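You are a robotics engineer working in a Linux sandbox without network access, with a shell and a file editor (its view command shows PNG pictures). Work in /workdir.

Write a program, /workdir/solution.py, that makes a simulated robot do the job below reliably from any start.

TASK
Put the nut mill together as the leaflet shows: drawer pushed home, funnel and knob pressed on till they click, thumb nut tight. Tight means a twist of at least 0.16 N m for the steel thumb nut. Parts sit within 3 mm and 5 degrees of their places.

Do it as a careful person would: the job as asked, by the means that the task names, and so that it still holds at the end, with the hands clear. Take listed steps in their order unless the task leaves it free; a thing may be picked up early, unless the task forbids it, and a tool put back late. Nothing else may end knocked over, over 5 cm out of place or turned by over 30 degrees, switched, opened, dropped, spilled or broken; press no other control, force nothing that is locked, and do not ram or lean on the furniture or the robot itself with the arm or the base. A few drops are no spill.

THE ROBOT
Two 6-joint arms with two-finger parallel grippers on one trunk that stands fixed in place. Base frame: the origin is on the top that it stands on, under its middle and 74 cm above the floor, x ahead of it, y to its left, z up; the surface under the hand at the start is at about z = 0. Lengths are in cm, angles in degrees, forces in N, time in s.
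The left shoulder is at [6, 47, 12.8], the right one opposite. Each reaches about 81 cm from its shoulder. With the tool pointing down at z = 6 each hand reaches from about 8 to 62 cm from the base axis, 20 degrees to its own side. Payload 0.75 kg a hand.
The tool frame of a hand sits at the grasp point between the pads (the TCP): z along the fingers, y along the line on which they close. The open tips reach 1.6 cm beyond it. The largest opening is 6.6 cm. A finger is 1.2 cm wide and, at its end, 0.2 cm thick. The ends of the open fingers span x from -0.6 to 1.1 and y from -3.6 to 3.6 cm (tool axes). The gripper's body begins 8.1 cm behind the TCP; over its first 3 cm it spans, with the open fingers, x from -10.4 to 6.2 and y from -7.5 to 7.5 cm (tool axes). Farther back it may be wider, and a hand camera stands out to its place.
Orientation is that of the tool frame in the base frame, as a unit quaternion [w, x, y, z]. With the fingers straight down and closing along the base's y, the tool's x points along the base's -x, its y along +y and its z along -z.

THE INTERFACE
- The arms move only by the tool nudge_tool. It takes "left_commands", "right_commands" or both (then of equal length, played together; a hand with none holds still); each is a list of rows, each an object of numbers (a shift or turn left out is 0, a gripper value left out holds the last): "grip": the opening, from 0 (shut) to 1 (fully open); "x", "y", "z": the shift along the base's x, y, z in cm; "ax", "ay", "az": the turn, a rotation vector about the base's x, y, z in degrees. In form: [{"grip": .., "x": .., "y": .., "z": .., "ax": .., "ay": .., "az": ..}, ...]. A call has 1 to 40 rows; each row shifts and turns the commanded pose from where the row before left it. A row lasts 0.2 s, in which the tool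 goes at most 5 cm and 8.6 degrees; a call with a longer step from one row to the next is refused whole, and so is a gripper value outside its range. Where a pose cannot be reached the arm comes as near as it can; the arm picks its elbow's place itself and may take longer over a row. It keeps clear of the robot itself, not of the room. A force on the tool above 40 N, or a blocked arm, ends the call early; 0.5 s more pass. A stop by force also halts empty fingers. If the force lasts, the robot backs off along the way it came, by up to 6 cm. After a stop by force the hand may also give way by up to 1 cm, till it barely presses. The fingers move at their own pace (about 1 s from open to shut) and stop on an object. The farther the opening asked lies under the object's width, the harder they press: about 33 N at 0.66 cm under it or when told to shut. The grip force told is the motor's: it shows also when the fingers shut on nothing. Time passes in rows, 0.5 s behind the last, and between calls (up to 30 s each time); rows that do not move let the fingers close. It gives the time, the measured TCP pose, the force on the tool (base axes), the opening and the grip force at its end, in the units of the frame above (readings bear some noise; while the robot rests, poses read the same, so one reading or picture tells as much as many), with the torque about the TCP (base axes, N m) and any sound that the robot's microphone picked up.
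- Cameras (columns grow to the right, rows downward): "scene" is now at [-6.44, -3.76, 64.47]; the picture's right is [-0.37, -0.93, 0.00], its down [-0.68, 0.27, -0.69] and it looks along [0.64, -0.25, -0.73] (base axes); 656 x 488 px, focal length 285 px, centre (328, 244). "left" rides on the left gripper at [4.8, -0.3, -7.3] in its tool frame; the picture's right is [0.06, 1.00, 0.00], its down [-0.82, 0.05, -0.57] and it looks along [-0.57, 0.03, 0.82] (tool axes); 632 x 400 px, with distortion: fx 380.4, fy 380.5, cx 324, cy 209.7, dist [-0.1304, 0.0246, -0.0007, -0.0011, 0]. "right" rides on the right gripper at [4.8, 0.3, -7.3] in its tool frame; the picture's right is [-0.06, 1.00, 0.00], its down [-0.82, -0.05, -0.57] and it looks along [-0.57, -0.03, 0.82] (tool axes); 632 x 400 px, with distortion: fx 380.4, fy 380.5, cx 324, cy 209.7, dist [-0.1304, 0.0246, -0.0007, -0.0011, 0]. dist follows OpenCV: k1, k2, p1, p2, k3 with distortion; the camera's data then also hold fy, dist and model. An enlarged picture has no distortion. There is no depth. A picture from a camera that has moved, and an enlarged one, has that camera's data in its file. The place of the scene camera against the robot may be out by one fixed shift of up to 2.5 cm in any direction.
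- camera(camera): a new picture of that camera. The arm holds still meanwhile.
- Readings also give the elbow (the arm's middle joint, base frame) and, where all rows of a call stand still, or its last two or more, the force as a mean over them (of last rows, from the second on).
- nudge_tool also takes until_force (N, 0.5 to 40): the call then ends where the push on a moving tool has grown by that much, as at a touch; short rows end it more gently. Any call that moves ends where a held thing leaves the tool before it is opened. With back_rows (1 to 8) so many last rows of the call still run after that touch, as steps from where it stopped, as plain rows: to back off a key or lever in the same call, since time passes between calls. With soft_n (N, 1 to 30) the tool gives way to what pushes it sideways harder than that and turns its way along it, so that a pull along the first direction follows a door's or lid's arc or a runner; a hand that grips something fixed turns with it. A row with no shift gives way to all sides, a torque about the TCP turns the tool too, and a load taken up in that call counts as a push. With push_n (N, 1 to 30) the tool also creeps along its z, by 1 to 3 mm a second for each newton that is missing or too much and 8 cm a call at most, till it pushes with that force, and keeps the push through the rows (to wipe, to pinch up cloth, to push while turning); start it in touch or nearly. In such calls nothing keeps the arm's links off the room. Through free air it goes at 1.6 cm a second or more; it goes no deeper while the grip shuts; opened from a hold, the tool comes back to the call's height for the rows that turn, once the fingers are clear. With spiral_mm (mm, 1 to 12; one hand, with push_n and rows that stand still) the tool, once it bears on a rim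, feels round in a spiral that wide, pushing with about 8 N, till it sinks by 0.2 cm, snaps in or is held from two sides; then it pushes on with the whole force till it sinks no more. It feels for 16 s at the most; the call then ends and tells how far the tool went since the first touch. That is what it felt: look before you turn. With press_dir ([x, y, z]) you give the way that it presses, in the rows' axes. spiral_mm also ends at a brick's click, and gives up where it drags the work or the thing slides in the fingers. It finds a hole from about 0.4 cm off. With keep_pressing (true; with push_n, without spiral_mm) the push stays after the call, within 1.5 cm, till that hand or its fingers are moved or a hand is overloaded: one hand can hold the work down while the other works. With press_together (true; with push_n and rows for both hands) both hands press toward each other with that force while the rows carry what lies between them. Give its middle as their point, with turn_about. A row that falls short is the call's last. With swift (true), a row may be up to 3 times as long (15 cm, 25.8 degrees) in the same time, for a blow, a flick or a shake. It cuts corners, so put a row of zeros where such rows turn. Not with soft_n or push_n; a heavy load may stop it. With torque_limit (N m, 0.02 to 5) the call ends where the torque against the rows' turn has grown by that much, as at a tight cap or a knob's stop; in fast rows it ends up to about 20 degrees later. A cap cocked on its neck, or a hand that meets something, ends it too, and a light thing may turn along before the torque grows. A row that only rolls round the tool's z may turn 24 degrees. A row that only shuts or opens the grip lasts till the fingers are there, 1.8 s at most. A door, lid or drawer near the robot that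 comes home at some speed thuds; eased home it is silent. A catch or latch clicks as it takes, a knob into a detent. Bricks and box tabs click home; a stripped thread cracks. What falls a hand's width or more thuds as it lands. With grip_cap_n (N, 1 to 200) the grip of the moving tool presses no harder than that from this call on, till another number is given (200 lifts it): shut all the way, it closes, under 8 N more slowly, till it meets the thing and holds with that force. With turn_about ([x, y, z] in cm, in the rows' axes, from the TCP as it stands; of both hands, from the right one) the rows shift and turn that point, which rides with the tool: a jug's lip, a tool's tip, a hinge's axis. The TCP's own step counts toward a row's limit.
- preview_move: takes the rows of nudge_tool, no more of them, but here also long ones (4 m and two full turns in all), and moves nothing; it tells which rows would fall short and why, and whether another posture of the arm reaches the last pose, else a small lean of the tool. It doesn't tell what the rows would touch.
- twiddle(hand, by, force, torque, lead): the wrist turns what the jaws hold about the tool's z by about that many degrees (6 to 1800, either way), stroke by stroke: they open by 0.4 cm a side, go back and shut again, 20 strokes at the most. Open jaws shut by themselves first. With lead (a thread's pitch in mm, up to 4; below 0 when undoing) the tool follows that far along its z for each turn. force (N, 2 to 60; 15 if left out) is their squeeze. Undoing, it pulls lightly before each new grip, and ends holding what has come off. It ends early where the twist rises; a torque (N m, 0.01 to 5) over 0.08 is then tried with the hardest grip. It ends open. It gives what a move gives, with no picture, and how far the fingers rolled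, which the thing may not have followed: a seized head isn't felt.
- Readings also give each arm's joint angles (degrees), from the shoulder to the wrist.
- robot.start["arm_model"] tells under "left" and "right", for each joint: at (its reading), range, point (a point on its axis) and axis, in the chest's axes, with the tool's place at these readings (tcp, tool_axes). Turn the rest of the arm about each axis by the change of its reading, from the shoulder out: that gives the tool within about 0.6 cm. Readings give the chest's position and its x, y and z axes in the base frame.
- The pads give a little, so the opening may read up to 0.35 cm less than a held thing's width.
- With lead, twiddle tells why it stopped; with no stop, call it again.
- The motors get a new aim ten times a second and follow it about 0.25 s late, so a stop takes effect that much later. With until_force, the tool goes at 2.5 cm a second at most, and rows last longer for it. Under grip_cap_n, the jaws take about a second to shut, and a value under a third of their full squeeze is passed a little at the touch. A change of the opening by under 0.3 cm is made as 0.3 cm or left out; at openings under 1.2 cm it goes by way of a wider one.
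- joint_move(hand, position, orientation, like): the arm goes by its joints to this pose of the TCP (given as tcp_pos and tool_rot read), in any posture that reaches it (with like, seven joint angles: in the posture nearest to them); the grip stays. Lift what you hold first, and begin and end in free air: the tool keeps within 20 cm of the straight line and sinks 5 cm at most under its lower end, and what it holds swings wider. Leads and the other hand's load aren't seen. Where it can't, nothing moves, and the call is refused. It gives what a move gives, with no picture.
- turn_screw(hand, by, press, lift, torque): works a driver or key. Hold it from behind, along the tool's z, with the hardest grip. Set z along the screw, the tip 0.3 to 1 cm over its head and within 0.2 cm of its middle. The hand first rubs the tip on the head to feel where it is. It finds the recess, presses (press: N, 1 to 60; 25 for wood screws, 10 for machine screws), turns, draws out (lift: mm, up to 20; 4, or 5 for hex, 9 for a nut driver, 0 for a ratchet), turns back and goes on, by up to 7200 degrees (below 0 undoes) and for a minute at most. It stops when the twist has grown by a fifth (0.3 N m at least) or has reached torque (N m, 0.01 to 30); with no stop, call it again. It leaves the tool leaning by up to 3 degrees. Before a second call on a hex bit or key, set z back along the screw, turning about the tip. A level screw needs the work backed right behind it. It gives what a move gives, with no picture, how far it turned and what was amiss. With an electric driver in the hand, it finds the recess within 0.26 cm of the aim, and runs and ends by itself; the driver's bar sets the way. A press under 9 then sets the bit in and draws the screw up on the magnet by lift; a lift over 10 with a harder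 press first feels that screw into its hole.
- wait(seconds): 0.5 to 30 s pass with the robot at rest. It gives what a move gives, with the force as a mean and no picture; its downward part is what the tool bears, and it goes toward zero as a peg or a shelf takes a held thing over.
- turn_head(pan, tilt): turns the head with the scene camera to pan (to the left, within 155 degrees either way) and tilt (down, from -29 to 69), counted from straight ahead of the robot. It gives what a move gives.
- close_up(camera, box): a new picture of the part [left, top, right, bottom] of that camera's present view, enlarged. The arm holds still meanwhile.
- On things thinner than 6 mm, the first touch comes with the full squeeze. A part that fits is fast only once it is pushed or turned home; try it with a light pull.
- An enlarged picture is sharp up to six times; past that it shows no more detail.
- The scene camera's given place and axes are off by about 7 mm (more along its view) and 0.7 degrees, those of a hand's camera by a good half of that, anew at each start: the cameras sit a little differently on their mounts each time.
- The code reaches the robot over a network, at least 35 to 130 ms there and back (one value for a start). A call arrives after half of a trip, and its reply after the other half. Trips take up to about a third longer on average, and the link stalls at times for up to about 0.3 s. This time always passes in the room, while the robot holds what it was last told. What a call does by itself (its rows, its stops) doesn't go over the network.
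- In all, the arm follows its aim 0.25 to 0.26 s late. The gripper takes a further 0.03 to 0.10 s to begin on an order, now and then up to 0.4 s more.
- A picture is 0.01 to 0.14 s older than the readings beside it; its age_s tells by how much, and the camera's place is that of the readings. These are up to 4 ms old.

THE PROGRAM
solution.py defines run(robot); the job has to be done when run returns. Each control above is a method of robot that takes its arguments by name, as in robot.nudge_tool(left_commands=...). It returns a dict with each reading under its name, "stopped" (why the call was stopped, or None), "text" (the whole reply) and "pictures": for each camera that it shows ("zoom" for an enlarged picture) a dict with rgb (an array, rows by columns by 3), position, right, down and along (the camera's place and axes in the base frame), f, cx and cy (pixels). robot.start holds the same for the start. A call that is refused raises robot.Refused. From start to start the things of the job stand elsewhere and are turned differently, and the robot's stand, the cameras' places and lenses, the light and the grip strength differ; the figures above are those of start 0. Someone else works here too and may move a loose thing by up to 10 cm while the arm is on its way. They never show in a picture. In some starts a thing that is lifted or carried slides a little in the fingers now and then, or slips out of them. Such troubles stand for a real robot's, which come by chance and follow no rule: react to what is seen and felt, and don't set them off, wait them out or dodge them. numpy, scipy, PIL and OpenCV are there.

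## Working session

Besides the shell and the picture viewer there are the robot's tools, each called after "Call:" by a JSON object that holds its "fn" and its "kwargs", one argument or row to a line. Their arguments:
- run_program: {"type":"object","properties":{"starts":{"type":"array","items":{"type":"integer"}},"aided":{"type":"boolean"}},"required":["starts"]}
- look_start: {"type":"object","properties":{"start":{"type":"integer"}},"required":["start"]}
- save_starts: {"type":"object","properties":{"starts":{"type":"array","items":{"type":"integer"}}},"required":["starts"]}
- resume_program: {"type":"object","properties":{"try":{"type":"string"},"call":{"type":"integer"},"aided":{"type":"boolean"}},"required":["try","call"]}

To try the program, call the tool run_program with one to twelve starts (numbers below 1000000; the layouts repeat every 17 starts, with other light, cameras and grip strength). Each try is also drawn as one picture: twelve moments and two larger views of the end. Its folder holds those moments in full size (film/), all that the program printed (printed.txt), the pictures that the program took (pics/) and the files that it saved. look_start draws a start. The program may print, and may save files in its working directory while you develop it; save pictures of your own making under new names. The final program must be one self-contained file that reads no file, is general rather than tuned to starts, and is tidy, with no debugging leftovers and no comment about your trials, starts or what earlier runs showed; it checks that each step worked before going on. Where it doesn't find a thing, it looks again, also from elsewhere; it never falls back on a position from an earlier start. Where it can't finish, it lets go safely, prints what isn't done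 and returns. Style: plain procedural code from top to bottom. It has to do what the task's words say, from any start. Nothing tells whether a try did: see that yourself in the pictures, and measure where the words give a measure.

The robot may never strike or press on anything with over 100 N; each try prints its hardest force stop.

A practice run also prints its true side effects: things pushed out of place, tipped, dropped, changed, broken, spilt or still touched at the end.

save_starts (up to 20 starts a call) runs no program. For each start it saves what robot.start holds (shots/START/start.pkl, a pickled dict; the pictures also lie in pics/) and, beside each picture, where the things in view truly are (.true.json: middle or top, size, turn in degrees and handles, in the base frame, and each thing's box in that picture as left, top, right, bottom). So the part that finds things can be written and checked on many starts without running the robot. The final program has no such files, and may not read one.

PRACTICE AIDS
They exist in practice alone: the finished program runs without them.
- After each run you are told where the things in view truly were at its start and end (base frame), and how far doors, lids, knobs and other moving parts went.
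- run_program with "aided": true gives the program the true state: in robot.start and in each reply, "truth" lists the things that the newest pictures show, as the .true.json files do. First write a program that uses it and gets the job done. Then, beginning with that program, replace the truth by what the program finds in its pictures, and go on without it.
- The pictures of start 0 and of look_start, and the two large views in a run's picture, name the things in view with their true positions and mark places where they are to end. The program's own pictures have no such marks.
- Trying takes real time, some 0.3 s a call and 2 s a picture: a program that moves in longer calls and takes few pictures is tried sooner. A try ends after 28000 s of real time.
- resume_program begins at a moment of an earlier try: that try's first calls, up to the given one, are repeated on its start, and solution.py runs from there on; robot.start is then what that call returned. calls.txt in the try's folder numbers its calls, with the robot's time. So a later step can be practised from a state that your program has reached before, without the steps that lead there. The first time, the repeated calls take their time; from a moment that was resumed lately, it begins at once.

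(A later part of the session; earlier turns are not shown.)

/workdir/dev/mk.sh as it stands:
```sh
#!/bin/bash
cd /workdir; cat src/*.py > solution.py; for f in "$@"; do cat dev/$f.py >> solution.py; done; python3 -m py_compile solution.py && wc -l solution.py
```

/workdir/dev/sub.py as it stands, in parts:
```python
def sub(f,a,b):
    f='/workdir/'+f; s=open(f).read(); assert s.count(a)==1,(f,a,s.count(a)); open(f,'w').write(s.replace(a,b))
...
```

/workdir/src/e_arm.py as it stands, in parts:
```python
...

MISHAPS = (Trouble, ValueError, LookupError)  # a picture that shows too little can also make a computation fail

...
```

```bash
cd /workdir && dev/mk.sh && grep "EXP" runs/055_start112/log.txt | sed 's/.*EXP //' | awk '{printf "%s %s Mz %s nut %s | ", $1,$3,$5,$7; if (NR%4==0) print ""}'
```

```text
2389 solution.py
free+ -28.6 Mz 0.02 nut -7.0 | free+ -27.1 Mz 0.02 nut -7.0 | free+ -25.6 Mz 0.03 nut -7.0 | free+ -24.2 Mz -0.01 nut -7.0 | 
free- -25.2 Mz -0.06 nut -7.0 | free- -26.8 Mz -0.03 nut -7.0 | free- -28.2 Mz 0.0 nut -7.0 | free- -29.8 Mz 0.0 nut -7.0 | 
gripped -0.6 Mz 0.04 nut -7.0 | back -0.6 Mz -0.14 nut -7.0 | back -1.0 Mz -0.34 nut -6.0 | back -2.5 Mz -0.35 nut -5.0 | 
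back -4.5 Mz -0.32 nut -3.0 | back -5.8 Mz -0.34 nut -2.0 | back -7.4 Mz -0.33 nut 0.0 | back -9.0 Mz -0.34 nut 2.0 | 
back -11.0 Mz -0.28 nut 4.0 | back -13.1 Mz -0.26 nut 6.0 | back -14.5 Mz -0.26 nut 7.0 | back -16.0 Mz -0.24 nut 8.0 | 
back -17.8 Mz -0.18 nut 10.0 | back -19.8 Mz -0.19 nut 12.0 | back -21.4 Mz -0.12 nut 14.0 | back -23.5 Mz -0.13 nut 16.0 | 
back -25.3 Mz -0.1 nut 18.0 | back -26.9 Mz -0.09 nut 20.0 | back -28.9 Mz -0.07 nut 21.0 | back -30.5 Mz -0.05 nut 23.0 | 
back -32.0 Mz -0.04 nut 25.0 | back -33.5 Mz -0.04 nut 26.0 | back -35.1 Mz -0.06 nut 28.0 | back -36.8 Mz -0.02 nut 29.0 | 
back -38.6 Mz -0.07 nut 31.0 | on -38.0 Mz 0.09 nut 31.0 | on -36.3 Mz 0.06 nut 29.0 | on -34.7 Mz 0.01 nut 27.0 | 
on -33.0 Mz 0.03 nut 26.0 | on -31.3 Mz 0.03 nut 24.0 | on -29.8 Mz 0.02 nut 23.0 | on -28.2 Mz 0.09 nut 21.0 | 
on -26.7 Mz 0.06 nut 20.0 | on -25.6 Mz 0.09 nut 19.0 | on -24.1 Mz 0.1 nut 17.0 | on -22.7 Mz 0.13 nut 16.0 | 
on -21.0 Mz 0.13 nut 15.0 | on -19.5 Mz 0.18 nut 13.0 | on -18.2 Mz 0.2 nut 12.0 | on -16.9 Mz 0.17 nut 11.0 | 
on -15.7 Mz 0.17 nut 10.0 | on -13.9 Mz 0.21 nut 9.0 | on -12.4 Mz 0.25 nut 7.0 | on -11.0 Mz 0.24 nut 6.0 | 
on -9.5 Mz 0.29 nut 5.0 | on -8.3 Mz 0.26 nut 4.0 | on -7.0 Mz 0.28 nut 3.0 | on -5.3 Mz 0.29 nut 2.0 | 
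on -3.8 Mz 0.29 nut 1.0 | on -2.4 Mz 0.35 nut 0.0 | on -1.2 Mz 0.36 nut -1.0 | on 0.9 Mz 0.29 nut -2.0 | 
on 2.3 Mz 0.36 nut -4.0 | on 3.5 Mz 0.36 nut -5.0 | on 5.4 Mz 0.35 nut -7.0 | on 6.3 Mz 0.37 nut -7.0 | 
on 7.4 Mz 0.46 nut -7.0 | on 8.8 Mz 0.5 nut -7.0 | on 10.3 Mz 0.57 nut -7.0 | on 11.3 Mz 0.57 nut -7.0 | 
on 13.0 Mz 0.52 nut -7.0 | on 14.4 Mz 0.58 nut -7.0 | on 16.7 Mz 0.6 nut -7.0 | on 17.9 Mz 0.54 nut -7.0 | 
on 21.2 Mz 0.32 nut -7.0 | end 23.1 Mz 0.02 nut -7.0 | 
```

```bash
cd /workdir && python3 - <<'EOF'
exec(open('dev/sub.py').read())
sub('src/e_arm.py','''MISHAPS = (Trouble, ValueError, LookupError)  # a picture that shows too little can also make a computation fail''','''# A picture that shows too little can also make a computation fail.
MISHAPS = (Trouble, ValueError, LookupError, ArithmeticError, cv2.error)''')
EOF
dev/mk.sh && python3 -c "import solution" && awk 'length>120' solution.py | wc -l && grep -nE "open\(|pickle|truth|DBG|RESUME|imwrite|log\(" solution.py; grep -n "print(" solution.py; grep -nE "#" solution.py | grep -v -- "-----" | cut -c1-150; md5sum solution.py; cp solution.py final_a.py
```

```text
2390 solution.py
0
1281:    logs = np.log(view.soft + 6)
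2229:        print(f'Going on with one hand: {trouble}.')
2350:            print(f'Looking again: {trouble}.')
2362:                print(f'Trying again: {trouble}.')
2377:            print(f'The {arm.hand} hand is not clear: {trouble}.')
2390:    print('Not done: ' + '; '.join(job.doubts) + '.' if job.doubts else 'The nut mill is assembled.')
91:# An edge sample is a row: point, tangent, the normals of the two faces that meet
92:# there, the radius of the rounding, and its weights as an outline and as a crease.
430:# The mill's frame lies on the table under the shaft, with x toward the mill's back.
443:LEDGES = np.array([[(-10.2, 0, 1.36), (4.8, 7.5, 0)], [(0, 0, 7.47), (5.8, 6.0, 0)]])  # middle and half size
470:# Per part, in the leaflet's order: its place on the mill and the turn after which it looks the same
471:# (0 if it is round). Then three heights above its place: where it clears the shaft or pin, where
472:# it enters its close fit, and below which it is surely in that fit.
484:# The attitudes in which a part lies still once it has tipped over, and a roll from which it falls back on its base.
594:# Where the round parts are taken across: the height, their width there and how far the tips go past it.
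663:# Angles are waist, shoulder, elbow, forearm roll, wrist pitch and wrist roll. The motors' readings
664:# are off by arm.offsets, which is measured on the mill; all poses here are the true ones.
672:WELL_BENT = 42.0  # an elbow that is nearly straight may snap through and lock
690:# A picture that shows too little can also make a computation fail.
2c04926256a50c74e360155d56ba0b09  solution.py
```

Call:
{"fn": "run_program", "kwargs": {
  "starts": [200,201,202,203,204,205,206,207,208,209,210,211]
}}

```text
start 200: the program ran to its end; ended at 1107 s after 690 calls; force stops 0; side effects: none; picture: runs/056_start200/film.png
truly, at the start (base frame, cm): red mill body middle [32.1, -17.0, 9.2], turned -90.0 degrees; wooden mill drawer middle [31.1, -1.7, 2.3], turned -84.0 degrees; toothed ring middle [44.0, -3.7, 1.5], turned -84.0 degrees; brass bush middle [18.6, 3.1, 0.5], turned -56.0 degrees; grinding cone middle [25.5, 9.2, 4.3], turned -131.0 degrees; iron crank middle [26.0, -36.7, 1.1], turned 138.0 degrees; black washer middle [13.3, -10.0, 0.4], turned -127.0 degrees; cream feed funnel middle [42.1, -35.1, 3.2], turned 2.0 degrees; wooden crank knob middle [7.0, -20.0, 1.6], turned 151.0 degrees; steel thumb nut middle [47.3, -21.8, 0.8], turned 125.0 degrees; long sleeve middle [46.0, 46.5, 5.6], turned 90.0 degrees; steel spout middle [38.7, 42.7, 2.0], turned 90.0 degrees; hopper middle [44.5, 33.0, 3.9], turned 90.0 degrees; long sleeve middle [46.0, 64.5, 5.6], turned 90.0 degrees; peg board middle [46.0, 55.5, 1.5], turned -90.0 degrees; leaflet middle [61.9, 55.5, 13.3], turned -90.0 degrees
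truly, at the end (base frame, cm): red mill body middle [32.1, -17.0, 9.2], turned -90.0 degrees; wooden mill drawer middle [34.1, -16.9, 3.7], turned -90.0 degrees; toothed ring middle [36.0, -17.0, 9.0], turned -90.0 degrees; grinding cone middle [36.0, -17.0, 12.0], turned 179.0 degrees; iron crank middle [36.0, -21.1, 15.8], turned -91.0 degrees; black washer middle [36.1, -17.0, 16.8], turned -153.0 degrees; cream feed funnel middle [36.0, -17.0, 10.7], turned -1.0 degrees; wooden crank knob middle [35.9, -25.6, 16.9], turned 80.0 degrees; steel thumb nut middle [36.0, -17.0, 18.0], turned 173.0 degrees; long sleeve middle [46.0, 46.5, 5.6], turned 90.0 degrees; steel spout middle [38.7, 42.7, 2.0], turned 90.0 degrees; filler base middle [27.5, 55.5, 8.7], turned -90.0 degrees; green portion slide middle [29.5, 35.3, 1.6], turned 0.0 degrees; hopper middle [44.5, 33.0, 3.9], turned 90.0 degrees; long sleeve middle [46.0, 64.5, 5.6], turned 90.0 degrees; peg board middle [46.0, 55.5, 1.5], turned -90.0 degrees
Trying again: the ring is not in its place.
The nut mill is assembled.

start 201: the program ran to its end; ended at 1097 s after 674 calls; force stops 0; side effects: none; picture: runs/056_start201/film.png
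truly, at the start (base frame, cm): red mill body middle [32.9, -17.8, 9.2], turned -88.0 degrees; wooden mill drawer middle [18.2, 1.3, 2.3], turned -115.0 degrees; toothed ring middle [45.5, 4.0, 1.5], turned -32.0 degrees; grinding cone middle [41.2, 12.0, 4.3], turned -20.0 degrees; iron crank middle [11.9, -17.3, 1.1], turned -76.0 degrees; black washer middle [47.9, -17.6, 0.4], turned 35.0 degrees; cream feed funnel middle [38.6, -39.1, 3.2], turned 100.0 degrees; wooden crank knob middle [23.5, -51.2, 1.6], turned 80.0 degrees; steel thumb nut middle [28.0, -37.2, 0.8], turned -135.0 degrees; long sleeve middle [46.0, 46.5, 5.6], turned 90.0 degrees; steel spout middle [38.7, 42.7, 2.0], turned 90.0 degrees; hopper middle [44.5, 33.0, 3.9], turned 90.0 degrees; peg board middle [46.0, 55.5, 1.5], turned -90.0 degrees; long sleeve middle [46.0, 64.5, 5.6], turned 90.0 degrees; green portion slide middle [29.5, 35.3, 1.6], turned 0.0 degrees; filler base middle [27.5, 55.5, 8.7], turned -90.0 degrees
truly, at the end (base frame, cm): red mill body middle [32.9, -17.8, 9.2], turned -88.0 degrees; wooden mill drawer middle [34.9, -17.6, 3.7], turned -88.0 degrees; toothed ring middle [36.8, -17.6, 9.0], turned -88.0 degrees; brass bush middle [36.9, -17.6, 7.2], turned -21.0 degrees; grinding cone middle [36.9, -17.6, 12.0], turned -89.0 degrees; iron crank middle [37.0, -21.7, 15.8], turned -89.0 degrees; black washer middle [36.9, -17.6, 16.8], turned -155.0 degrees; cream feed funnel middle [36.8, -17.6, 10.7], turned 119.0 degrees; wooden crank knob middle [37.1, -26.3, 16.9], turned 50.0 degrees; steel thumb nut middle [36.8, -17.6, 18.0], turned -113.0 degrees; long sleeve middle [46.0, 46.5, 5.6], turned 90.0 degrees; steel spout middle [38.7, 42.7, 2.0],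 turned 90.0 degrees; filler base middle [27.5, 55.5, 8.7], turned -90.0 degrees; green portion slide middle [29.5, 35.3, 1.6], turned 0.0 degrees; hopper middle [44.5, 33.0, 3.9], turned 90.0 degrees; peg board middle [46.0, 55.5, 1.5], turned -90.0 degrees
The nut mill is assembled.

start 202: the program ran to its end; ended at 1156 s after 715 calls; force stops 0; side effects: none; picture: runs/056_start202/film.png
truly, at the start (base frame, cm): red mill body middle [29.7, -17.0, 9.2], turned -90.0 degrees; wooden mill drawer middle [25.1, 1.7, 2.3], turned -118.0 degrees; toothed ring middle [45.7, -5.1, 1.5], turned 92.0 degrees; brass bush middle [41.3, 19.7, 0.5], turned -163.0 degrees; grinding cone middle [38.0, 11.8, 4.3], turned 161.0 degrees; iron crank middle [28.7, -36.7, 1.1], turned 79.0 degrees; black washer middle [46.4, -14.5, 0.4], turned -157.0 degrees; cream feed funnel middle [43.8, -33.1, 3.2], turned 94.0 degrees; wooden crank knob middle [11.5, -27.7, 1.6], turned -52.0 degrees; steel thumb nut middle [37.1, -45.0, 0.8], turned 131.0 degrees; green hopper lid middle [29.5, 23.0, 1.6], turned 90.0 degrees; hopper middle [44.5, 33.0, 3.9], turned 90.0 degrees; leaflet middle [62.1, -20.6, 13.3], turned -90.0 degrees; green portion slide middle [29.5, 35.3, 1.6], turned 0.0 degrees
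truly, at the end (base frame, cm): red mill body middle [29.7, -17.0, 9.2], turned -90.0 degrees; wooden mill drawer middle [31.6, -17.0, 3.7], turned -90.0 degrees; toothed ring middle [33.5, -17.0, 9.0], turned 90.0 degrees; grinding cone middle [33.6, -16.9, 12.0], turned 89.0 degrees; iron crank middle [33.6, -21.1, 15.8], turned -91.0 degrees; black washer middle [33.6, -17.0, 16.8], turned -153.0 degrees; cream feed funnel middle [33.6, -16.9, 10.7], turned 140.0 degrees; wooden crank knob middle [33.5, -25.6, 16.9], turned -93.0 degrees; steel thumb nut middle [33.6, -16.9, 18.0], turned 172.0 degrees; long sleeve middle [46.0, 46.5, 5.6], turned 90.0 degrees; steel spout middle [38.7, 42.7, 2.0], turned 90.0 degrees; filler base middle [27.5, 55.5, 8.7], turned -90.0 degrees; green portion slide middle [29.5, 35.3, 1.6], turned 0.0 degrees; hopper middle [44.5, 33.0, 3.9], turned 90.0 degrees; long sleeve middle [46.0, 64.5, 5.6], turned 90.0 degrees; peg board middle [46.0, 55.5, 1.5], turned -90.0 degrees
Trying again: the ring is not where it was.
The nut mill is assembled.

start 203: the program ran to its end; ended at 1214 s after 756 calls; force stops 0; side effects: none; picture: runs/056_start203/film.png
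truly, at the start (base frame, cm): red mill body middle [31.6, -17.6, 9.2], turned -87.0 degrees; wooden mill drawer middle [21.4, 6.3, 2.3], turned 69.0 degrees; toothed ring middle [33.9, 5.2, 1.5], turned -91.0 degrees; brass bush middle [41.6, 10.0, 0.5], turned 83.0 degrees; grinding cone middle [43.7, -3.5, 4.3], turned 22.0 degrees; iron crank middle [2.3, -28.6, 1.1], turned 113.0 degrees; black washer middle [21.0, -32.7, 0.4], turned 153.0 degrees; cream feed funnel middle [40.0, -39.7, 3.2], turned 159.0 degrees; wooden crank knob middle [24.7, -45.5, 1.6], turned 141.0 degrees; steel thumb nut middle [47.1, -17.5, 0.8], turned 4.0 degrees; long sleeve middle [46.0, 46.5, 5.6], turned 90.0 degrees; steel spout middle [38.7, 42.7, 2.0], turned 90.0 degrees; hopper middle [44.5, 33.0, 3.9], turned 90.0 degrees; long sleeve middle [46.0, 64.5, 5.6], turned 90.0 degrees; peg board middle [46.0, 55.5, 1.5], turned -90.0 degrees; leaflet middle [61.8, 55.5, 13.3], turned -90.0 degrees
truly, at the end (base frame, cm): red mill body middle [31.6, -17.6, 9.2], turned -87.0 degrees; wooden mill drawer middle [33.6, -17.5, 3.7], turned -87.0 degrees; toothed ring middle [35.5, -17.4, 9.0], turned -87.0 degrees; brass bush middle [35.6, -17.4, 7.2], turned 14.0 degrees; grinding cone middle [35.5, -17.4, 12.0], turned 4.0 degrees; iron crank middle [35.8, -21.5, 15.8], turned -86.0 degrees; black washer middle [35.6, -17.4, 16.8], turned 173.0 degrees; cream feed funnel middle [35.5, -17.4, 10.7], turned 175.0 degrees; wooden crank knob middle [36.1, -26.0, 16.9], turned 170.0 degrees; steel thumb nut middle [35.5, -17.4, 18.0], turned -57.0 degrees; long sleeve middle [46.0, 46.5, 5.6], turned 90.0 degrees; steel spout middle [38.7, 42.7, 2.0], turned 90.0 degrees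; green portion slide middle [29.5, 35.3, 1.6], turned 0.0 degrees; hopper middle [44.5, 33.0, 3.9], turned 90.0 degrees; filler base middle [27.5, 55.5, 8.7], turned -90.0 degrees; green hopper lid middle [29.5, 23.0, 1.6], turned 90.0 degrees
Trying again: the nut is not in the hand.
Trying again: the left arm was stopped: stopped in row 6 (left hand): the held thing left the tool; the commanded pose is now the measured one.
Trying again: the ring needs another hold.
Trying again: the ring needs another hold.
Trying again: the right arm was stopped: stopped in row 7 (right hand): the held thing left the tool; the commanded pose is now the measured one.
The nut mill is assembled.

start 204: the program ran to its end; ended at 1062 s after 664 calls; force stops 0; side effects: none; picture: runs/056_start204/film.png
truly, at the start (base frame, cm): red mill body middle [33.6, -17.5, 9.2], turned -94.0 degrees; wooden mill drawer middle [28.9, 3.2, 2.3], turned -100.0 degrees; toothed ring middle [47.5, 10.5, 1.5], turned -2.0 degrees; brass bush middle [32.3, 13.6, 0.5], turned -131.0 degrees; grinding cone middle [37.2, 14.9, 4.3], turned -84.0 degrees; iron crank middle [25.3, -36.6, 1.1], turned -56.0 degrees; black washer middle [43.5, -4.6, 0.4], turned -29.0 degrees; cream feed funnel middle [40.2, -34.2, 3.2], turned 100.0 degrees; wooden crank knob middle [39.2, -48.6, 1.6], turned 163.0 degrees; steel thumb nut middle [19.1, -26.2, 0.8], turned -89.0 degrees; green hopper lid middle [29.5, 23.0, 1.6], turned 90.0 degrees; leaflet middle [61.5, -15.8, 13.3], turned -89.0 degrees; hopper middle [44.5, 33.0, 3.9], turned 90.0 degrees; green portion slide middle [29.5, 35.3, 1.6], turned 0.0 degrees; steel spout middle [38.7, 42.7, 2.0], turned 90.0 degrees
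truly, at the end (base frame, cm): red mill body middle [33.6, -17.5, 9.2], turned -94.0 degrees; wooden mill drawer middle [35.5, -17.8, 3.7], turned -94.0 degrees; toothed ring middle [37.5, -17.8, 9.0], turned -97.0 degrees; grinding cone middle [37.5, -17.8, 12.0], turned -94.0 degrees; iron crank middle [37.2, -21.9, 15.8], turned -94.0 degrees; black washer middle [37.5, -17.9, 16.8], turned -1.0 degrees; cream feed funnel middle [37.5, -17.8, 10.7], turned 97.0 degrees; wooden crank knob middle [36.9, -26.4, 16.9], turned -169.0 degrees; steel thumb nut middle [37.5, -17.8, 18.0], turned -113.0 degrees; long sleeve middle [46.0, 46.5, 5.6], turned 90.0 degrees; steel spout middle [38.7, 42.7, 2.0], turned 90.0 degrees; filler base middle [27.5, 55.5, 8.7], turned -90.0 degrees; green portion slide middle [29.5, 35.3, 1.6], turned 0.0 degrees; hopper middle [44.5, 33.0, 3.9], turned 90.0 degrees; long sleeve middle [46.0, 64.5, 5.6], turned 90.0 degrees; peg board middle [46.0, 55.5, 1.5], turned -90.0 degrees
The nut mill is assembled.

start 205: the program ran to its end; ended at 1175 s after 722 calls; force stops 0; side effects: none; picture: runs/056_start205/film.png
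truly, at the start (base frame, cm): red mill body middle [32.1, -17.0, 9.2], turned -90.0 degrees; wooden mill drawer middle [18.5, 2.3, 2.3], turned -122.0 degrees; toothed ring middle [49.3, 12.0, 1.5], turned 171.0 degrees; brass bush middle [39.4, 0.1, 0.5], turned 114.0 degrees; grinding cone middle [14.8, -10.9, 4.3], turned 179.0 degrees; iron crank middle [46.9, -15.4, 1.1], turned 89.0 degrees; black washer middle [4.2, -32.4, 0.4], turned 139.0 degrees; cream feed funnel middle [36.5, -33.2, 3.2], turned 90.0 degrees; wooden crank knob middle [33.3, -48.3, 1.6], turned -88.0 degrees; steel thumb nut middle [11.8, -16.8, 0.8], turned 129.0 degrees; long sleeve middle [46.0, 46.5, 5.6], turned 90.0 degrees; steel spout middle [38.7, 42.7, 2.0], turned 90.0 degrees; hopper middle [44.5, 33.0, 3.9], turned 90.0 degrees; long sleeve middle [46.0, 64.5, 5.6], turned 90.0 degrees; peg board middle [46.0, 55.5, 1.5], turned -90.0 degrees; green portion slide middle [29.5, 35.3, 1.6], turned 0.0 degrees
truly, at the end (base frame, cm): red mill body middle [32.1, -17.0, 9.2], turned -90.0 degrees; wooden mill drawer middle [34.1, -16.9, 3.7], turned -90.0 degrees; toothed ring middle [36.0, -17.0, 9.0], turned 90.0 degrees; brass bush middle [36.0, -17.0, 7.2], turned -8.0 degrees; grinding cone middle [36.0, -17.0, 12.0], turned 179.0 degrees; iron crank middle [36.0, -21.1, 15.8], turned -91.0 degrees; black washer middle [36.1, -17.0, 16.8], turned 119.0 degrees; cream feed funnel middle [36.0, -17.0, 10.7], turned 88.0 degrees; wooden crank knob middle [36.0, -25.7, 16.9], turned -37.0 degrees; steel thumb nut middle [36.0, -17.0, 18.0], turned 108.0 degrees; long sleeve middle [46.0, 46.5, 5.6], turned 90.0 degrees; steel spout middle [38.7, 42.7, 2.0], turned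 90.0 degrees; filler base middle [27.5, 55.5, 8.7], turned -90.0 degrees; green portion slide middle [29.5, 35.3, 1.6], turned 0.0 degrees; hopper middle [44.5, 33.0, 3.9], turned 90.0 degrees; long sleeve middle [46.0, 64.5, 5.6], turned 90.0 degrees
The nut mill is assembled.

start 206: the program ran to its end; ended at 1598 s after 911 calls; force stops 0; side effects: none; picture: runs/056_start206/film.png
truly, at the start (base frame, cm): red mill body middle [32.1, -16.2, 9.2], turned -92.0 degrees; wooden mill drawer middle [15.1, 4.4, 2.3], turned 177.0 degrees; toothed ring middle [38.3, 11.2, 1.5], turned 21.0 degrees; brass bush middle [46.4, -11.0, 0.5], turned 135.0 degrees; grinding cone middle [46.0, 16.8, 4.3], turned 15.0 degrees; iron crank middle [21.3, -34.1, 1.1], turned 97.0 degrees; black washer middle [35.8, -0.2, 0.4], turned -89.0 degrees; cream feed funnel middle [42.8, -37.6, 3.2], turned -164.0 degrees; wooden crank knob middle [11.5, -15.2, 1.6], turned 119.0 degrees; steel thumb nut middle [33.7, -49.4, 0.8], turned -30.0 degrees; green hopper lid middle [29.5, 23.0, 1.6], turned 90.0 degrees; leaflet middle [61.4, -20.8, 13.3], turned -90.0 degrees; hopper middle [44.5, 33.0, 3.9], turned 90.0 degrees; green portion slide middle [29.5, 35.3, 1.6], turned 0.0 degrees; steel spout middle [38.7, 42.7, 2.0], turned 90.0 degrees
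truly, at the end (base frame, cm): red mill body middle [32.1, -16.2, 9.2], turned -92.0 degrees; wooden mill drawer middle [34.1, -16.3, 3.7], turned -92.0 degrees; toothed ring middle [36.0, -16.4, 9.0], turned -93.0 degrees; brass bush middle [36.0, -16.3, 7.2], turned 155.0 degrees; grinding cone middle [36.0, -16.4, 12.0], turned 86.0 degrees; iron crank middle [35.8, -20.5, 15.8], turned -94.0 degrees; black washer middle [36.1, -16.4, 16.8], turned -141.0 degrees; cream feed funnel middle [36.0, -16.4, 10.7], turned -152.0 degrees; wooden crank knob middle [35.5, -25.0, 16.9], turned 7.0 degrees; steel thumb nut middle [36.0, -16.4, 18.0], turned 12.0 degrees; long sleeve middle [46.0, 46.5, 5.6], turned 90.0 degrees; steel spout middle [38.7, 42.7, 2.0], turned 90.0 degrees; filler base middle [27.5, 55.5, 8.7], turned -90.0 degrees; green portion slide middle [29.5, 35.3, 1.6], turned 0.0 degrees; hopper middle [44.5, 33.0, 3.9], turned 90.0 degrees; long sleeve middle [46.0, 64.5, 5.6], turned 90.0 degrees
Trying again: the left arm was stopped: stopped in row 6 (left hand): the held thing left the tool; the commanded pose is now the measured one.
Trying again: the cone is not in its place.
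Trying again: the cone is out of reach.
The nut mill is assembled.

start 207: the program ran to its end; ended at 1139 s after 691 calls; force stops 0; side effects: none; picture: runs/056_start207/film.png
truly, at the start (base frame, cm): red mill body middle [31.7, -15.1, 9.2], turned -78.0 degrees; wooden mill drawer middle [21.6, 5.3, 2.3], turned 49.0 degrees; toothed ring middle [36.8, 1.3, 1.5], turned -167.0 degrees; brass bush middle [40.7, 8.7, 0.5], turned -11.0 degrees; grinding cone middle [35.5, 11.0, 4.3], turned 12.0 degrees; iron crank middle [22.4, -32.4, 1.1], turned 95.0 degrees; black washer middle [14.4, -35.4, 0.4], turned -5.0 degrees; cream feed funnel middle [37.5, -37.5, 3.2], turned -7.0 degrees; wooden crank knob middle [24.2, -41.9, 1.6], turned 138.0 degrees; steel thumb nut middle [12.5, -22.4, 0.8], turned -167.0 degrees; long sleeve middle [46.0, 46.5, 5.6], turned 90.0 degrees; steel spout middle [38.7, 42.7, 2.0], turned 90.0 degrees; hopper middle [44.5, 33.0, 3.9], turned 90.0 degrees; peg board middle [46.0, 55.5, 1.5], turned -90.0 degrees; green portion slide middle [29.5, 35.3, 1.6], turned 0.0 degrees; long sleeve middle [46.0, 64.5, 5.6], turned 90.0 degrees
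truly, at the end (base frame, cm): red mill body middle [31.7, -15.1, 9.2], turned -78.0 degrees; wooden mill drawer middle [33.6, -14.6, 3.7], turned -78.0 degrees; toothed ring middle [35.5, -14.3, 9.0], turned 102.0 degrees; brass bush middle [35.5, -14.2, 7.2], turned 65.0 degrees; grinding cone middle [35.6, -14.2, 12.0], turned -78.0 degrees; iron crank middle [36.4, -18.3, 15.8], turned -78.0 degrees; black washer middle [35.6, -14.3, 16.8], turned 5.0 degrees; cream feed funnel middle [35.6, -14.2, 10.7], turned 1.0 degrees; wooden crank knob middle [37.3, -22.7, 16.9], turned 175.0 degrees; steel thumb nut middle [35.6, -14.2, 18.0], turned 161.0 degrees; long sleeve middle [46.0, 46.5, 5.6], turned 90.0 degrees; steel spout middle [38.7, 42.7, 2.0], turned 90.0 degrees; filler base middle [27.5, 55.5, 8.7], turned -90.0 degrees; green portion slide middle [29.5, 35.3, 1.6], turned 0.0 degrees; hopper middle [44.5, 33.0, 3.9], turned 90.0 degrees; peg board middle [46.0, 55.5, 1.5], turned -90.0 degrees
Trying again: the right arm was stopped: stopped in row 9 (right hand): the held thing left the tool; the commanded pose is now the measured one.
The nut mill is assembled.

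start 208: the program ran to its end; ended at 1056 s after 665 calls; force stops 0; side effects: none; picture: runs/056_start208/film.png
truly, at the start (base frame, cm): red mill body middle [33.5, -15.9, 9.2], turned -88.0 degrees; wooden mill drawer middle [29.6, -0.5, 2.3], turned -90.0 degrees; toothed ring middle [44.5, -0.1, 1.5], turned 130.0 degrees; brass bush middle [33.0, 8.3, 0.5], turned -160.0 degrees; grinding cone middle [43.5, 13.2, 4.3], turned -122.0 degrees; iron crank middle [37.4, -48.8, 1.1], turned 1.0 degrees; black washer middle [46.2, -29.2, 0.4], turned 152.0 degrees; cream feed funnel middle [34.6, -37.3, 3.2], turned 106.0 degrees; wooden crank knob middle [13.3, -32.3, 1.6], turned -89.0 degrees; steel thumb nut middle [18.2, -27.5, 0.8], turned 20.0 degrees; green hopper lid middle [29.5, 23.0, 1.6], turned 90.0 degrees; hopper middle [44.5, 33.0, 3.9], turned 90.0 degrees; leaflet middle [61.2, -19.4, 13.3], turned -90.0 degrees; green portion slide middle [29.5, 35.3, 1.6], turned 0.0 degrees
truly, at the end (base frame, cm): red mill body middle [33.5, -15.9, 9.2], turned -88.0 degrees; wooden mill drawer middle [35.4, -16.0, 3.7], turned -88.0 degrees; toothed ring middle [37.3, -15.9, 9.0], turned 92.0 degrees; brass bush middle [37.4, -15.8, 7.2], turned 144.0 degrees; grinding cone middle [37.4, -15.8, 12.0], turned -179.0 degrees; iron crank middle [37.5, -20.0, 15.8], turned -89.0 degrees; black washer middle [37.4, -15.9, 16.8], turned -174.0 degrees; cream feed funnel middle [37.4, -15.8, 10.7], turned 125.0 degrees; wooden crank knob middle [37.6, -24.5, 16.9], turned -139.0 degrees; steel thumb nut middle [37.4, -15.8, 18.0], turned 1.0 degrees; long sleeve middle [46.0, 46.5, 5.6], turned 90.0 degrees; steel spout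 middle [38.7, 42.7, 2.0], turned 90.0 degrees; filler base middle [27.5, 55.5, 8.7], turned -90.0 degrees; green portion slide middle [29.5, 35.3, 1.6], turned 0.0 degrees; hopper middle [44.5, 33.0, 3.9], turned 90.0 degrees; long sleeve middle [46.0, 64.5, 5.6], turned 90.0 degrees
The nut mill is assembled.

start 209: the program ran to its end; ended at 1118 s after 697 calls; force stops 0; side effects: none; picture: runs/056_start209/film.png
truly, at the start (base frame, cm): red mill body middle [30.8, -16.1, 9.2], turned -88.0 degrees; wooden mill drawer middle [35.7, 0.6, 2.3], turned -94.0 degrees; toothed ring middle [22.4, 12.1, 1.5], turned 11.0 degrees; brass bush middle [46.0, -0.1, 0.5], turned -173.0 degrees; grinding cone middle [35.4, 11.2, 4.3], turned 16.0 degrees; iron crank middle [34.4, -51.3, 1.1], turned 162.0 degrees; black washer middle [9.6, -25.9, 0.4], turned 43.0 degrees; cream feed funnel middle [38.9, -39.8, 3.2], turned 99.0 degrees; wooden crank knob middle [25.6, -35.6, 1.6], turned -14.0 degrees; steel thumb nut middle [24.9, -28.0, 0.8], turned 144.0 degrees; long sleeve middle [46.0, 46.5, 5.6], turned 90.0 degrees; steel spout middle [38.7, 42.7, 2.0], turned 90.0 degrees; filler base middle [27.5, 55.5, 8.7], turned -90.0 degrees; green portion slide middle [29.5, 35.3, 1.6], turned 0.0 degrees; hopper middle [44.5, 33.0, 3.9], turned 90.0 degrees; peg board middle [46.0, 55.5, 1.5], turned -90.0 degrees
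truly, at the end (base frame, cm): red mill body middle [30.8, -16.1, 9.2], turned -88.0 degrees; wooden mill drawer middle [32.8, -16.2, 3.7], turned -88.0 degrees; toothed ring middle [34.7, -16.0, 9.0], turned -88.0 degrees; grinding cone middle [34.7, -16.0, 12.0], turned -88.0 degrees; iron crank middle [34.9, -20.1, 15.8], turned -88.0 degrees; black washer middle [34.8, -16.0, 16.8], turned 21.0 degrees; cream feed funnel middle [34.7, -16.0, 10.7], turned 121.0 degrees; wooden crank knob middle [35.0, -24.6, 16.9], turned -3.0 degrees; steel thumb nut middle [34.7, -16.0, 18.0], turned 103.0 degrees; long sleeve middle [46.0, 46.5, 5.6], turned 90.0 degrees; steel spout middle [38.7, 42.7, 2.0], turned 90.0 degrees; filler base middle [27.5, 55.5, 8.7], turned -90.0 degrees; green portion slide middle [29.5, 35.3, 1.6], turned 0.0 degrees; hopper middle [44.5, 33.0, 3.9], turned 90.0 degrees; long sleeve middle [46.0, 64.5, 5.6], turned 90.0 degrees; peg board middle [46.0, 55.5, 1.5], turned -90.0 degrees
Trying again: the ring is not where it was.
The nut mill is assembled.

start 210: the program ran to its end; ended at 1325 s after 785 calls; force stops 0; side effects: none; picture: runs/056_start210/film.png
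truly, at the start (base frame, cm): red mill body middle [26.6, -17.6, 9.2], turned -94.0 degrees; wooden mill drawer middle [20.2, -0.1, 2.3], turned 87.0 degrees; toothed ring middle [37.7, -0.6, 1.5], turned -41.0 degrees; brass bush middle [43.2, -16.5, 0.5], turned -1.0 degrees; grinding cone middle [30.2, 10.0, 4.3], turned 104.0 degrees; iron crank middle [20.8, -39.1, 1.1], turned 161.0 degrees; black washer middle [12.5, -31.0, 0.4], turned -46.0 degrees; cream feed funnel middle [36.0, -38.5, 3.2], turned 71.0 degrees; wooden crank knob middle [6.7, -21.9, 1.6], turned 51.0 degrees; steel thumb nut middle [23.8, -32.1, 0.8], turned -74.0 degrees; long sleeve middle [41.0, 46.5, 5.6], turned 90.0 degrees; steel spout middle [33.7, 42.7, 2.0], turned 90.0 degrees; hopper middle [39.5, 33.0, 3.9], turned 90.0 degrees; peg board middle [41.0, 55.5, 1.5], turned -90.0 degrees; leaflet middle [56.9, 55.5, 13.3], turned -90.0 degrees; long sleeve middle [41.0, 64.5, 5.6], turned 90.0 degrees
truly, at the end (base frame, cm): red mill body middle [26.6, -17.6, 9.2], turned -94.0 degrees; wooden mill drawer middle [28.6, -17.7, 3.7], turned -94.0 degrees; toothed ring middle [30.5, -17.9, 9.0], turned -94.0 degrees; brass bush middle [30.5, -17.9, 7.2], turned -21.0 degrees; grinding cone middle [30.5, -17.9, 12.0], turned 177.0 degrees; iron crank middle [30.3, -22.0, 15.8], turned -93.0 degrees; black washer middle [30.5, -17.9, 16.8], turned -20.0 degrees; cream feed funnel middle [30.5, -17.9, 10.7], turned 80.0 degrees; wooden crank knob middle [30.1, -26.5, 16.9], turned -50.0 degrees; steel thumb nut middle [30.5, -17.9, 18.0], turned 68.0 degrees; long sleeve middle [41.0, 46.5, 5.6], turned 90.0 degrees; steel spout middle [33.7, 42.7, 2.0], turned 90.0 degrees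; hopper middle [39.5, 33.0, 3.9], turned 90.0 degrees; green portion slide middle [24.5, 35.3, 1.6], turned 0.0 degrees; filler base middle [22.5, 55.5, 8.7], turned -90.0 degrees; peg board middle [41.0, 55.5, 1.5], turned -90.0 degrees
Trying again: the knob is not where it was.
Trying again: the right arm was stopped: stopped in row 5 (right hand): the held thing left the tool; the commanded pose is now the measured one.
Trying again: the right arm was stopped: stopped in row 6 (right hand): the held thing left the tool; the commanded pose is now the measured one.
Trying again: the right arm was stopped: stopped in row 6 (right hand): the held thing left the tool; the commanded pose is now the measured one.
The nut mill is assembled.

start 211: the program ran to its end; ended at 973 s after 603 calls; force stops 0; side effects: none; picture: runs/056_start211/film.png
truly, at the start (base frame, cm): red mill body middle [28.8, -19.7, 9.2], turned -97.0 degrees; wooden mill drawer middle [16.5, 6.7, 2.3], turned -116.0 degrees; toothed ring middle [38.2, -5.1, 1.5], turned -91.0 degrees; brass bush middle [40.7, 1.4, 0.5], turned -5.0 degrees; grinding cone middle [42.6, 10.0, 4.3], turned 33.0 degrees; iron crank middle [30.5, -50.0, 1.1], turned -105.0 degrees; black washer middle [27.1, -35.0, 0.4], turned 88.0 degrees; cream feed funnel middle [42.7, -41.1, 3.2], turned -82.0 degrees; wooden crank knob middle [12.0, -31.4, 1.6], turned 161.0 degrees; steel thumb nut middle [16.0, -7.6, 0.8], turned -100.0 degrees; long sleeve middle [46.0, 46.5, 5.6], turned 90.0 degrees; steel spout middle [38.7, 42.7, 2.0], turned 90.0 degrees; hopper middle [44.5, 33.0, 3.9], turned 90.0 degrees; long sleeve middle [46.0, 64.5, 5.6], turned 90.0 degrees; peg board middle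 [46.0, 55.5, 1.5], turned -90.0 degrees; leaflet middle [61.8, 55.5, 13.3], turned -90.0 degrees
truly, at the end (base frame, cm): red mill body middle [28.8, -19.7, 9.2], turned -97.0 degrees; wooden mill drawer middle [30.7, -20.0, 3.7], turned -97.0 degrees; toothed ring middle [32.7, -20.2, 9.0], turned -96.0 degrees; brass bush middle [32.7, -20.2, 7.2], turned -20.0 degrees; grinding cone middle [32.7, -20.1, 12.0], turned -7.0 degrees; iron crank middle [32.1, -24.2, 15.8], turned -97.0 degrees; black washer middle [32.7, -20.2, 16.8], turned 133.0 degrees; cream feed funnel middle [32.7, -20.2, 10.7], turned -71.0 degrees; wooden crank knob middle [31.5, -28.7, 16.9], turned 85.0 degrees; steel thumb nut middle [32.7, -20.2, 18.0], turned -125.0 degrees; long sleeve middle [46.0, 46.5, 5.6], turned 90.0 degrees; steel spout middle [38.7, 42.7, 2.0], turned 90.0 degrees; filler base middle [27.5, 55.5, 8.7], turned -90.0 degrees; green portion slide middle [29.5, 35.3, 1.6], turned 0.0 degrees; hopper middle [44.5, 33.0, 3.9], turned 90.0 degrees; peg board middle [46.0, 55.5, 1.5], turned -90.0 degrees
The nut mill is assembled.
```

```bash
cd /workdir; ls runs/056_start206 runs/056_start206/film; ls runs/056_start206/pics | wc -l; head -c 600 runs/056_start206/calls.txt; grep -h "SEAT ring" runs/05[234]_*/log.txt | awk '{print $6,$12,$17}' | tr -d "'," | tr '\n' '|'
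```

```text
runs/056_start206:
calls.txt
film
film.png
pics
printed.txt
solution.py

runs/056_start206/film:
00_0s.png
01_40s.png
02_96s.png
03_170s.png
04_266s.png
05_427s.png
06_631s.png
07_769s.png
08_928s.png
09_1104s.png
10_1361s.png
11_1598s.png
406
1 1.0 s nudge_tool
2 3.8 s nudge_tool
3 8.5 s nudge_tool
4 9.5 s nudge_tool
5 12.7 s nudge_tool
6 16.9 s nudge_tool
7 18.0 s turn_head
8 18.2 s camera
9 18.3 s close_up
10 19.0 s close_up
11 19.2 s camera
12 19.4 s camera
13 22.9 s nudge_tool
14 24.1 s nudge_tool
15 24.2 s camera
16 25.3 s nudge_tool
17 27.1 s camera
18 35.0 s nudge_tool
19 35.0 s camera
20 40.1 s nudge_tool
21 40.2 s camera
22 49.1 s nudge_tool
23 49.9 s nudge_tool
24 50.0 s camera
25 57.8 s nudge_tool
26 58.0 s camera
27 62.6 s nudge_tool
28 62.7 s camera
29 71.6 s nudge_tool
30 74.2 s nudge_tool
31 74.3 s camera
32 80.7 s n0.77 0.63 0.00|0.77 0.78 -180.00|0.78 -121.35 -180.00|0.79 1.00 0.00|0.77 -120.89 179.00|0.78 -178.66 0.00|0.35 0.00 51.00|0.78 0.86 -1.00|0.31 0.00 -83.00|0.76 -179.74 -180.00|0.8 1.31 -180.00|0.78 1.11 -180.00|0.78 0.95 0.00|0.75 -178.46 0.00|0.79 1.11 1.00|0.36 0.00 -95.00|0.77 -179.09 -180.00|0.77 -179.76 -180.00|0.78 1.06 0.00|0.76 -179.77 -180.00|0.32 0.00 7.00|0.78 1.47 1.00|0.76 1.40 -1.00|0.76 -178.70 -0.00|0.79 -179.12 -180.00|0.78 -27.94 179.00|0.77 1.11 -180.00|0.32 0.00 -114.00|0.7 -27.38 -180.00|0.74 179.55 179.00|0.78 1.58 -179.00|0.77 -0.29 -180.00|0.77 0.86 0.00|0.78 -178.46 0.00|0.78 -179.47 -0.00|0.77 0.08 179.00|0.73 1.32 -180.00|0.78 1.45 -180.00|0.73 1.93 -179.00|0.76 -29.06 1.00|0.75 0.55 -179.00|
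```

View /workdir/runs/056_start206/film.png

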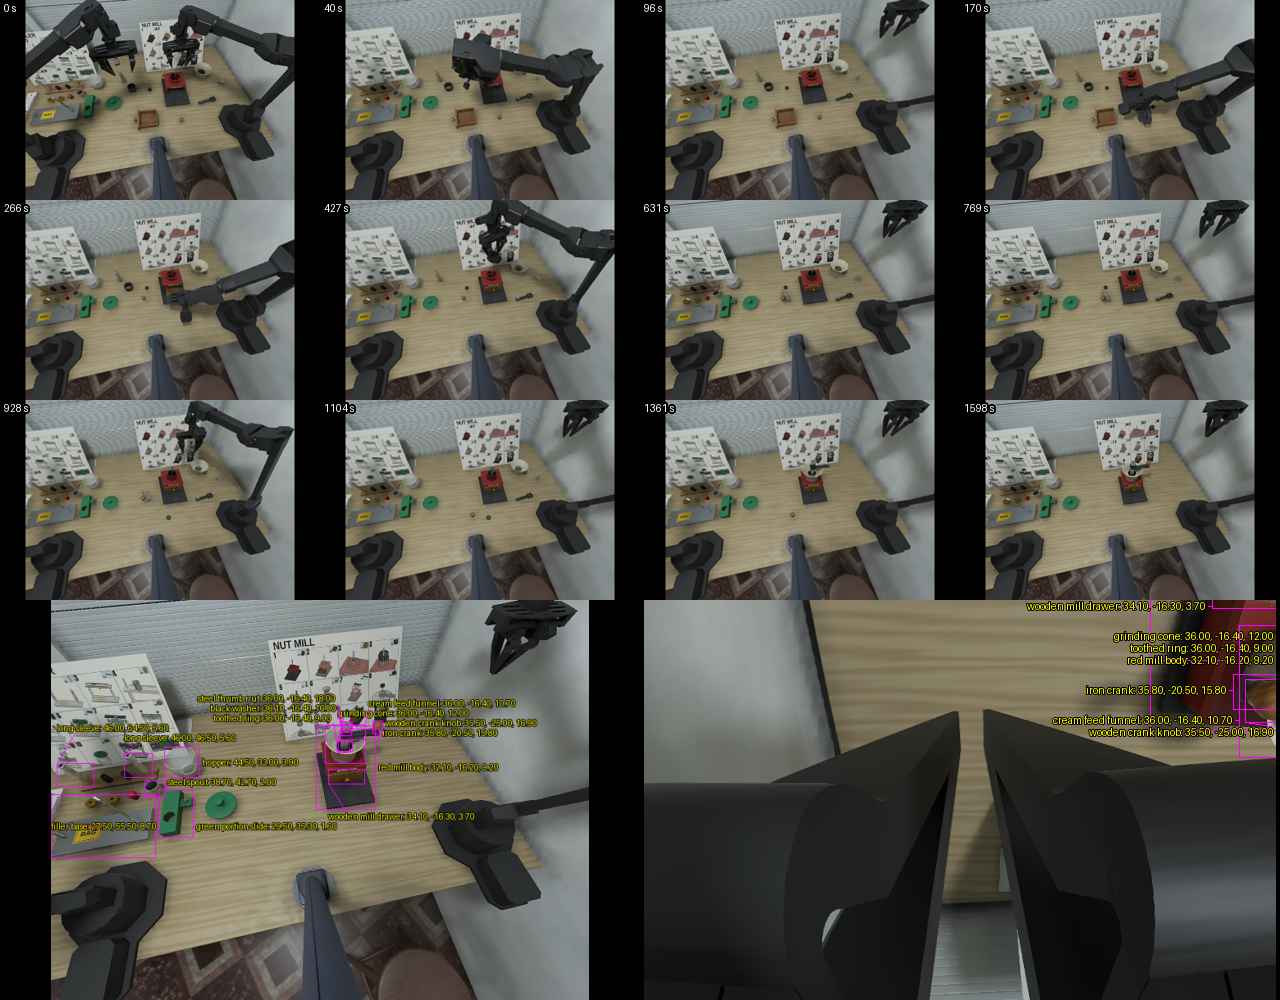

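```bash
cd /workdir && dev/mk.sh debug hooks
```

```text
2566 solution.py
```

Call:
{"fn": "run_program", "kwargs": {
  "starts": [200,204,206],
  "aided": true
}}

```text
start 200: the program ran to its end; ended at 1114 s after 690 calls; force stops 0; side effects: none; picture: runs/057_start200/film.png
truly, at the start (base frame, cm): red mill body middle [32.1, -17.0, 9.2], turned -90.0 degrees; wooden mill drawer middle [31.1, -1.7, 2.3], turned -84.0 degrees; toothed ring middle [44.0, -3.7, 1.5], turned -84.0 degrees; brass bush middle [18.6, 3.1, 0.5], turned -56.0 degrees; grinding cone middle [25.5, 9.2, 4.3], turned -131.0 degrees; iron crank middle [26.0, -36.7, 1.1], turned 138.0 degrees; black washer middle [13.3, -10.0, 0.4], turned -127.0 degrees; cream feed funnel middle [42.1, -35.1, 3.2], turned 2.0 degrees; wooden crank knob middle [7.0, -20.0, 1.6], turned 151.0 degrees; steel thumb nut middle [47.3, -21.8, 0.8], turned 125.0 degrees; long sleeve middle [46.0, 46.5, 5.6], turned 90.0 degrees; steel spout middle [38.7, 42.7, 2.0], turned 90.0 degrees; hopper middle [44.5, 33.0, 3.9], turned 90.0 degrees; long sleeve middle [46.0, 64.5, 5.6], turned 90.0 degrees; peg board middle [46.0, 55.5, 1.5], turned -90.0 degrees; leaflet middle [61.9, 55.5, 13.3], turned -90.0 degrees
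truly, at the end (base frame, cm): red mill body middle [32.1, -17.0, 9.2], turned -90.0 degrees; wooden mill drawer middle [34.1, -17.0, 3.7], turned -90.0 degrees; toothed ring middle [36.0, -17.0, 9.0], turned -90.0 degrees; grinding cone middle [36.0, -17.0, 12.0], turned 180.0 degrees; iron crank middle [36.0, -21.1, 15.8], turned -90.0 degrees; black washer middle [36.1, -17.1, 16.8], turned -146.0 degrees; cream feed funnel middle [36.0, -17.0, 10.7], turned -3.0 degrees; wooden crank knob middle [36.0, -25.6, 16.9], turned 80.0 degrees; steel thumb nut middle [36.0, -17.0, 18.0], turned 142.0 degrees; long sleeve middle [46.0, 46.5, 5.6], turned 90.0 degrees; steel spout middle [38.7, 42.7, 2.0], turned 90.0 degrees; filler base middle [27.5, 55.5, 8.7], turned -90.0 degrees; green portion slide middle [29.5, 35.3, 1.6], turned 0.0 degrees; hopper middle [44.5, 33.0, 3.9], turned 90.0 degrees; long sleeve middle [46.0, 64.5, 5.6], turned 90.0 degrees; peg board middle [46.0, 55.5, 1.5], turned -90.0 degrees

start 204: the program ran to its end; ended at 1102 s after 690 calls; force stops 0; side effects: none; picture: runs/057_start204/film.png
truly, at the start (base frame, cm): red mill body middle [33.6, -17.5, 9.2], turned -94.0 degrees; wooden mill drawer middle [28.9, 3.2, 2.3], turned -100.0 degrees; toothed ring middle [47.5, 10.5, 1.5], turned -2.0 degrees; brass bush middle [32.3, 13.6, 0.5], turned -131.0 degrees; grinding cone middle [37.2, 14.9, 4.3], turned -84.0 degrees; iron crank middle [25.3, -36.6, 1.1], turned -56.0 degrees; black washer middle [43.5, -4.6, 0.4], turned -29.0 degrees; cream feed funnel middle [40.2, -34.2, 3.2], turned 100.0 degrees; wooden crank knob middle [39.2, -48.6, 1.6], turned 163.0 degrees; steel thumb nut middle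 [19.1, -26.2, 0.8], turned -89.0 degrees; green hopper lid middle [29.5, 23.0, 1.6], turned 90.0 degrees; leaflet middle [61.5, -15.8, 13.3], turned -89.0 degrees; hopper middle [44.5, 33.0, 3.9], turned 90.0 degrees; green portion slide middle [29.5, 35.3, 1.6], turned 0.0 degrees; steel spout middle [38.7, 42.7, 2.0], turned 90.0 degrees
truly, at the end (base frame, cm): red mill body middle [33.6, -17.5, 9.2], turned -94.0 degrees; wooden mill drawer middle [35.5, -17.8, 3.7], turned -94.0 degrees; toothed ring middle [37.5, -17.8, 9.0], turned -94.0 degrees; grinding cone middle [37.5, -17.8, 12.0], turned -95.0 degrees; iron crank middle [37.2, -21.9, 15.8], turned -95.0 degrees; black washer middle [37.5, -17.9, 16.8], turned 87.0 degrees; cream feed funnel middle [37.5, -17.8, 10.7], turned 96.0 degrees; wooden crank knob middle [36.8, -26.4, 16.9], turned -151.0 degrees; steel thumb nut middle [37.5, -17.8, 18.0], turned -109.0 degrees; long sleeve middle [46.0, 46.5, 5.6], turned 90.0 degrees; steel spout middle [38.7, 42.7, 2.0], turned 90.0 degrees; filler base middle [27.5, 55.5, 8.7], turned -90.0 degrees; green portion slide middle [29.5, 35.3, 1.6], turned 0.0 degrees; hopper middle [44.5, 33.0, 3.9], turned 90.0 degrees; long sleeve middle [46.0, 64.5, 5.6], turned 90.0 degrees; peg board middle [46.0, 55.5, 1.5], turned -90.0 degrees

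start 206: the program ran to its end; ended at 1185 s after 725 calls; force stops 0; side effects: none; picture: runs/057_start206/film.png
truly, at the start (base frame, cm): red mill body middle [32.1, -16.2, 9.2], turned -92.0 degrees; wooden mill drawer middle [15.1, 4.4, 2.3], turned 177.0 degrees; toothed ring middle [38.3, 11.2, 1.5], turned 21.0 degrees; brass bush middle [46.4, -11.0, 0.5], turned 135.0 degrees; grinding cone middle [46.0, 16.8, 4.3], turned 15.0 degrees; iron crank middle [21.3, -34.1, 1.1], turned 97.0 degrees; black washer middle [35.8, -0.2, 0.4], turned -89.0 degrees; cream feed funnel middle [42.8, -37.6, 3.2], turned -164.0 degrees; wooden crank knob middle [11.5, -15.2, 1.6], turned 119.0 degrees; steel thumb nut middle [33.7, -49.4, 0.8], turned -30.0 degrees; green hopper lid middle [29.5, 23.0, 1.6], turned 90.0 degrees; leaflet middle [61.4, -20.8, 13.3], turned -90.0 degrees; hopper middle [44.5, 33.0, 3.9], turned 90.0 degrees; green portion slide middle [29.5, 35.3, 1.6], turned 0.0 degrees; steel spout middle [38.7, 42.7, 2.0], turned 90.0 degrees
truly, at the end (base frame, cm): red mill body middle [32.1, -16.2, 9.2], turned -92.0 degrees; wooden mill drawer middle [34.1, -16.2, 3.7], turned -92.0 degrees; toothed ring middle [36.0, -16.3, 9.0], turned -93.0 degrees; brass bush middle [36.1, -16.3, 7.2], turned 165.0 degrees; grinding cone middle [36.0, -16.3, 12.0], turned -92.0 degrees; iron crank middle [35.8, -20.5, 15.8], turned -92.0 degrees; black washer middle [36.0, -16.4, 16.8], turned -97.0 degrees; cream feed funnel middle [36.0, -16.3, 10.7], turned -152.0 degrees; wooden crank knob middle [35.6, -25.0, 16.9], turned 77.0 degrees; steel thumb nut middle [36.0, -16.3, 18.0], turned 27.0 degrees; long sleeve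 middle [46.0, 46.5, 5.6], turned 90.0 degrees; steel spout middle [38.7, 42.7, 2.0], turned 90.0 degrees; filler base middle [27.5, 55.5, 8.7], turned -90.0 degrees; green portion slide middle [29.5, 35.3, 1.6], turned 0.0 degrees; hopper middle [44.5, 33.0, 3.9], turned 90.0 degrees; long sleeve middle [46.0, 64.5, 5.6], turned 90.0 degrees
```

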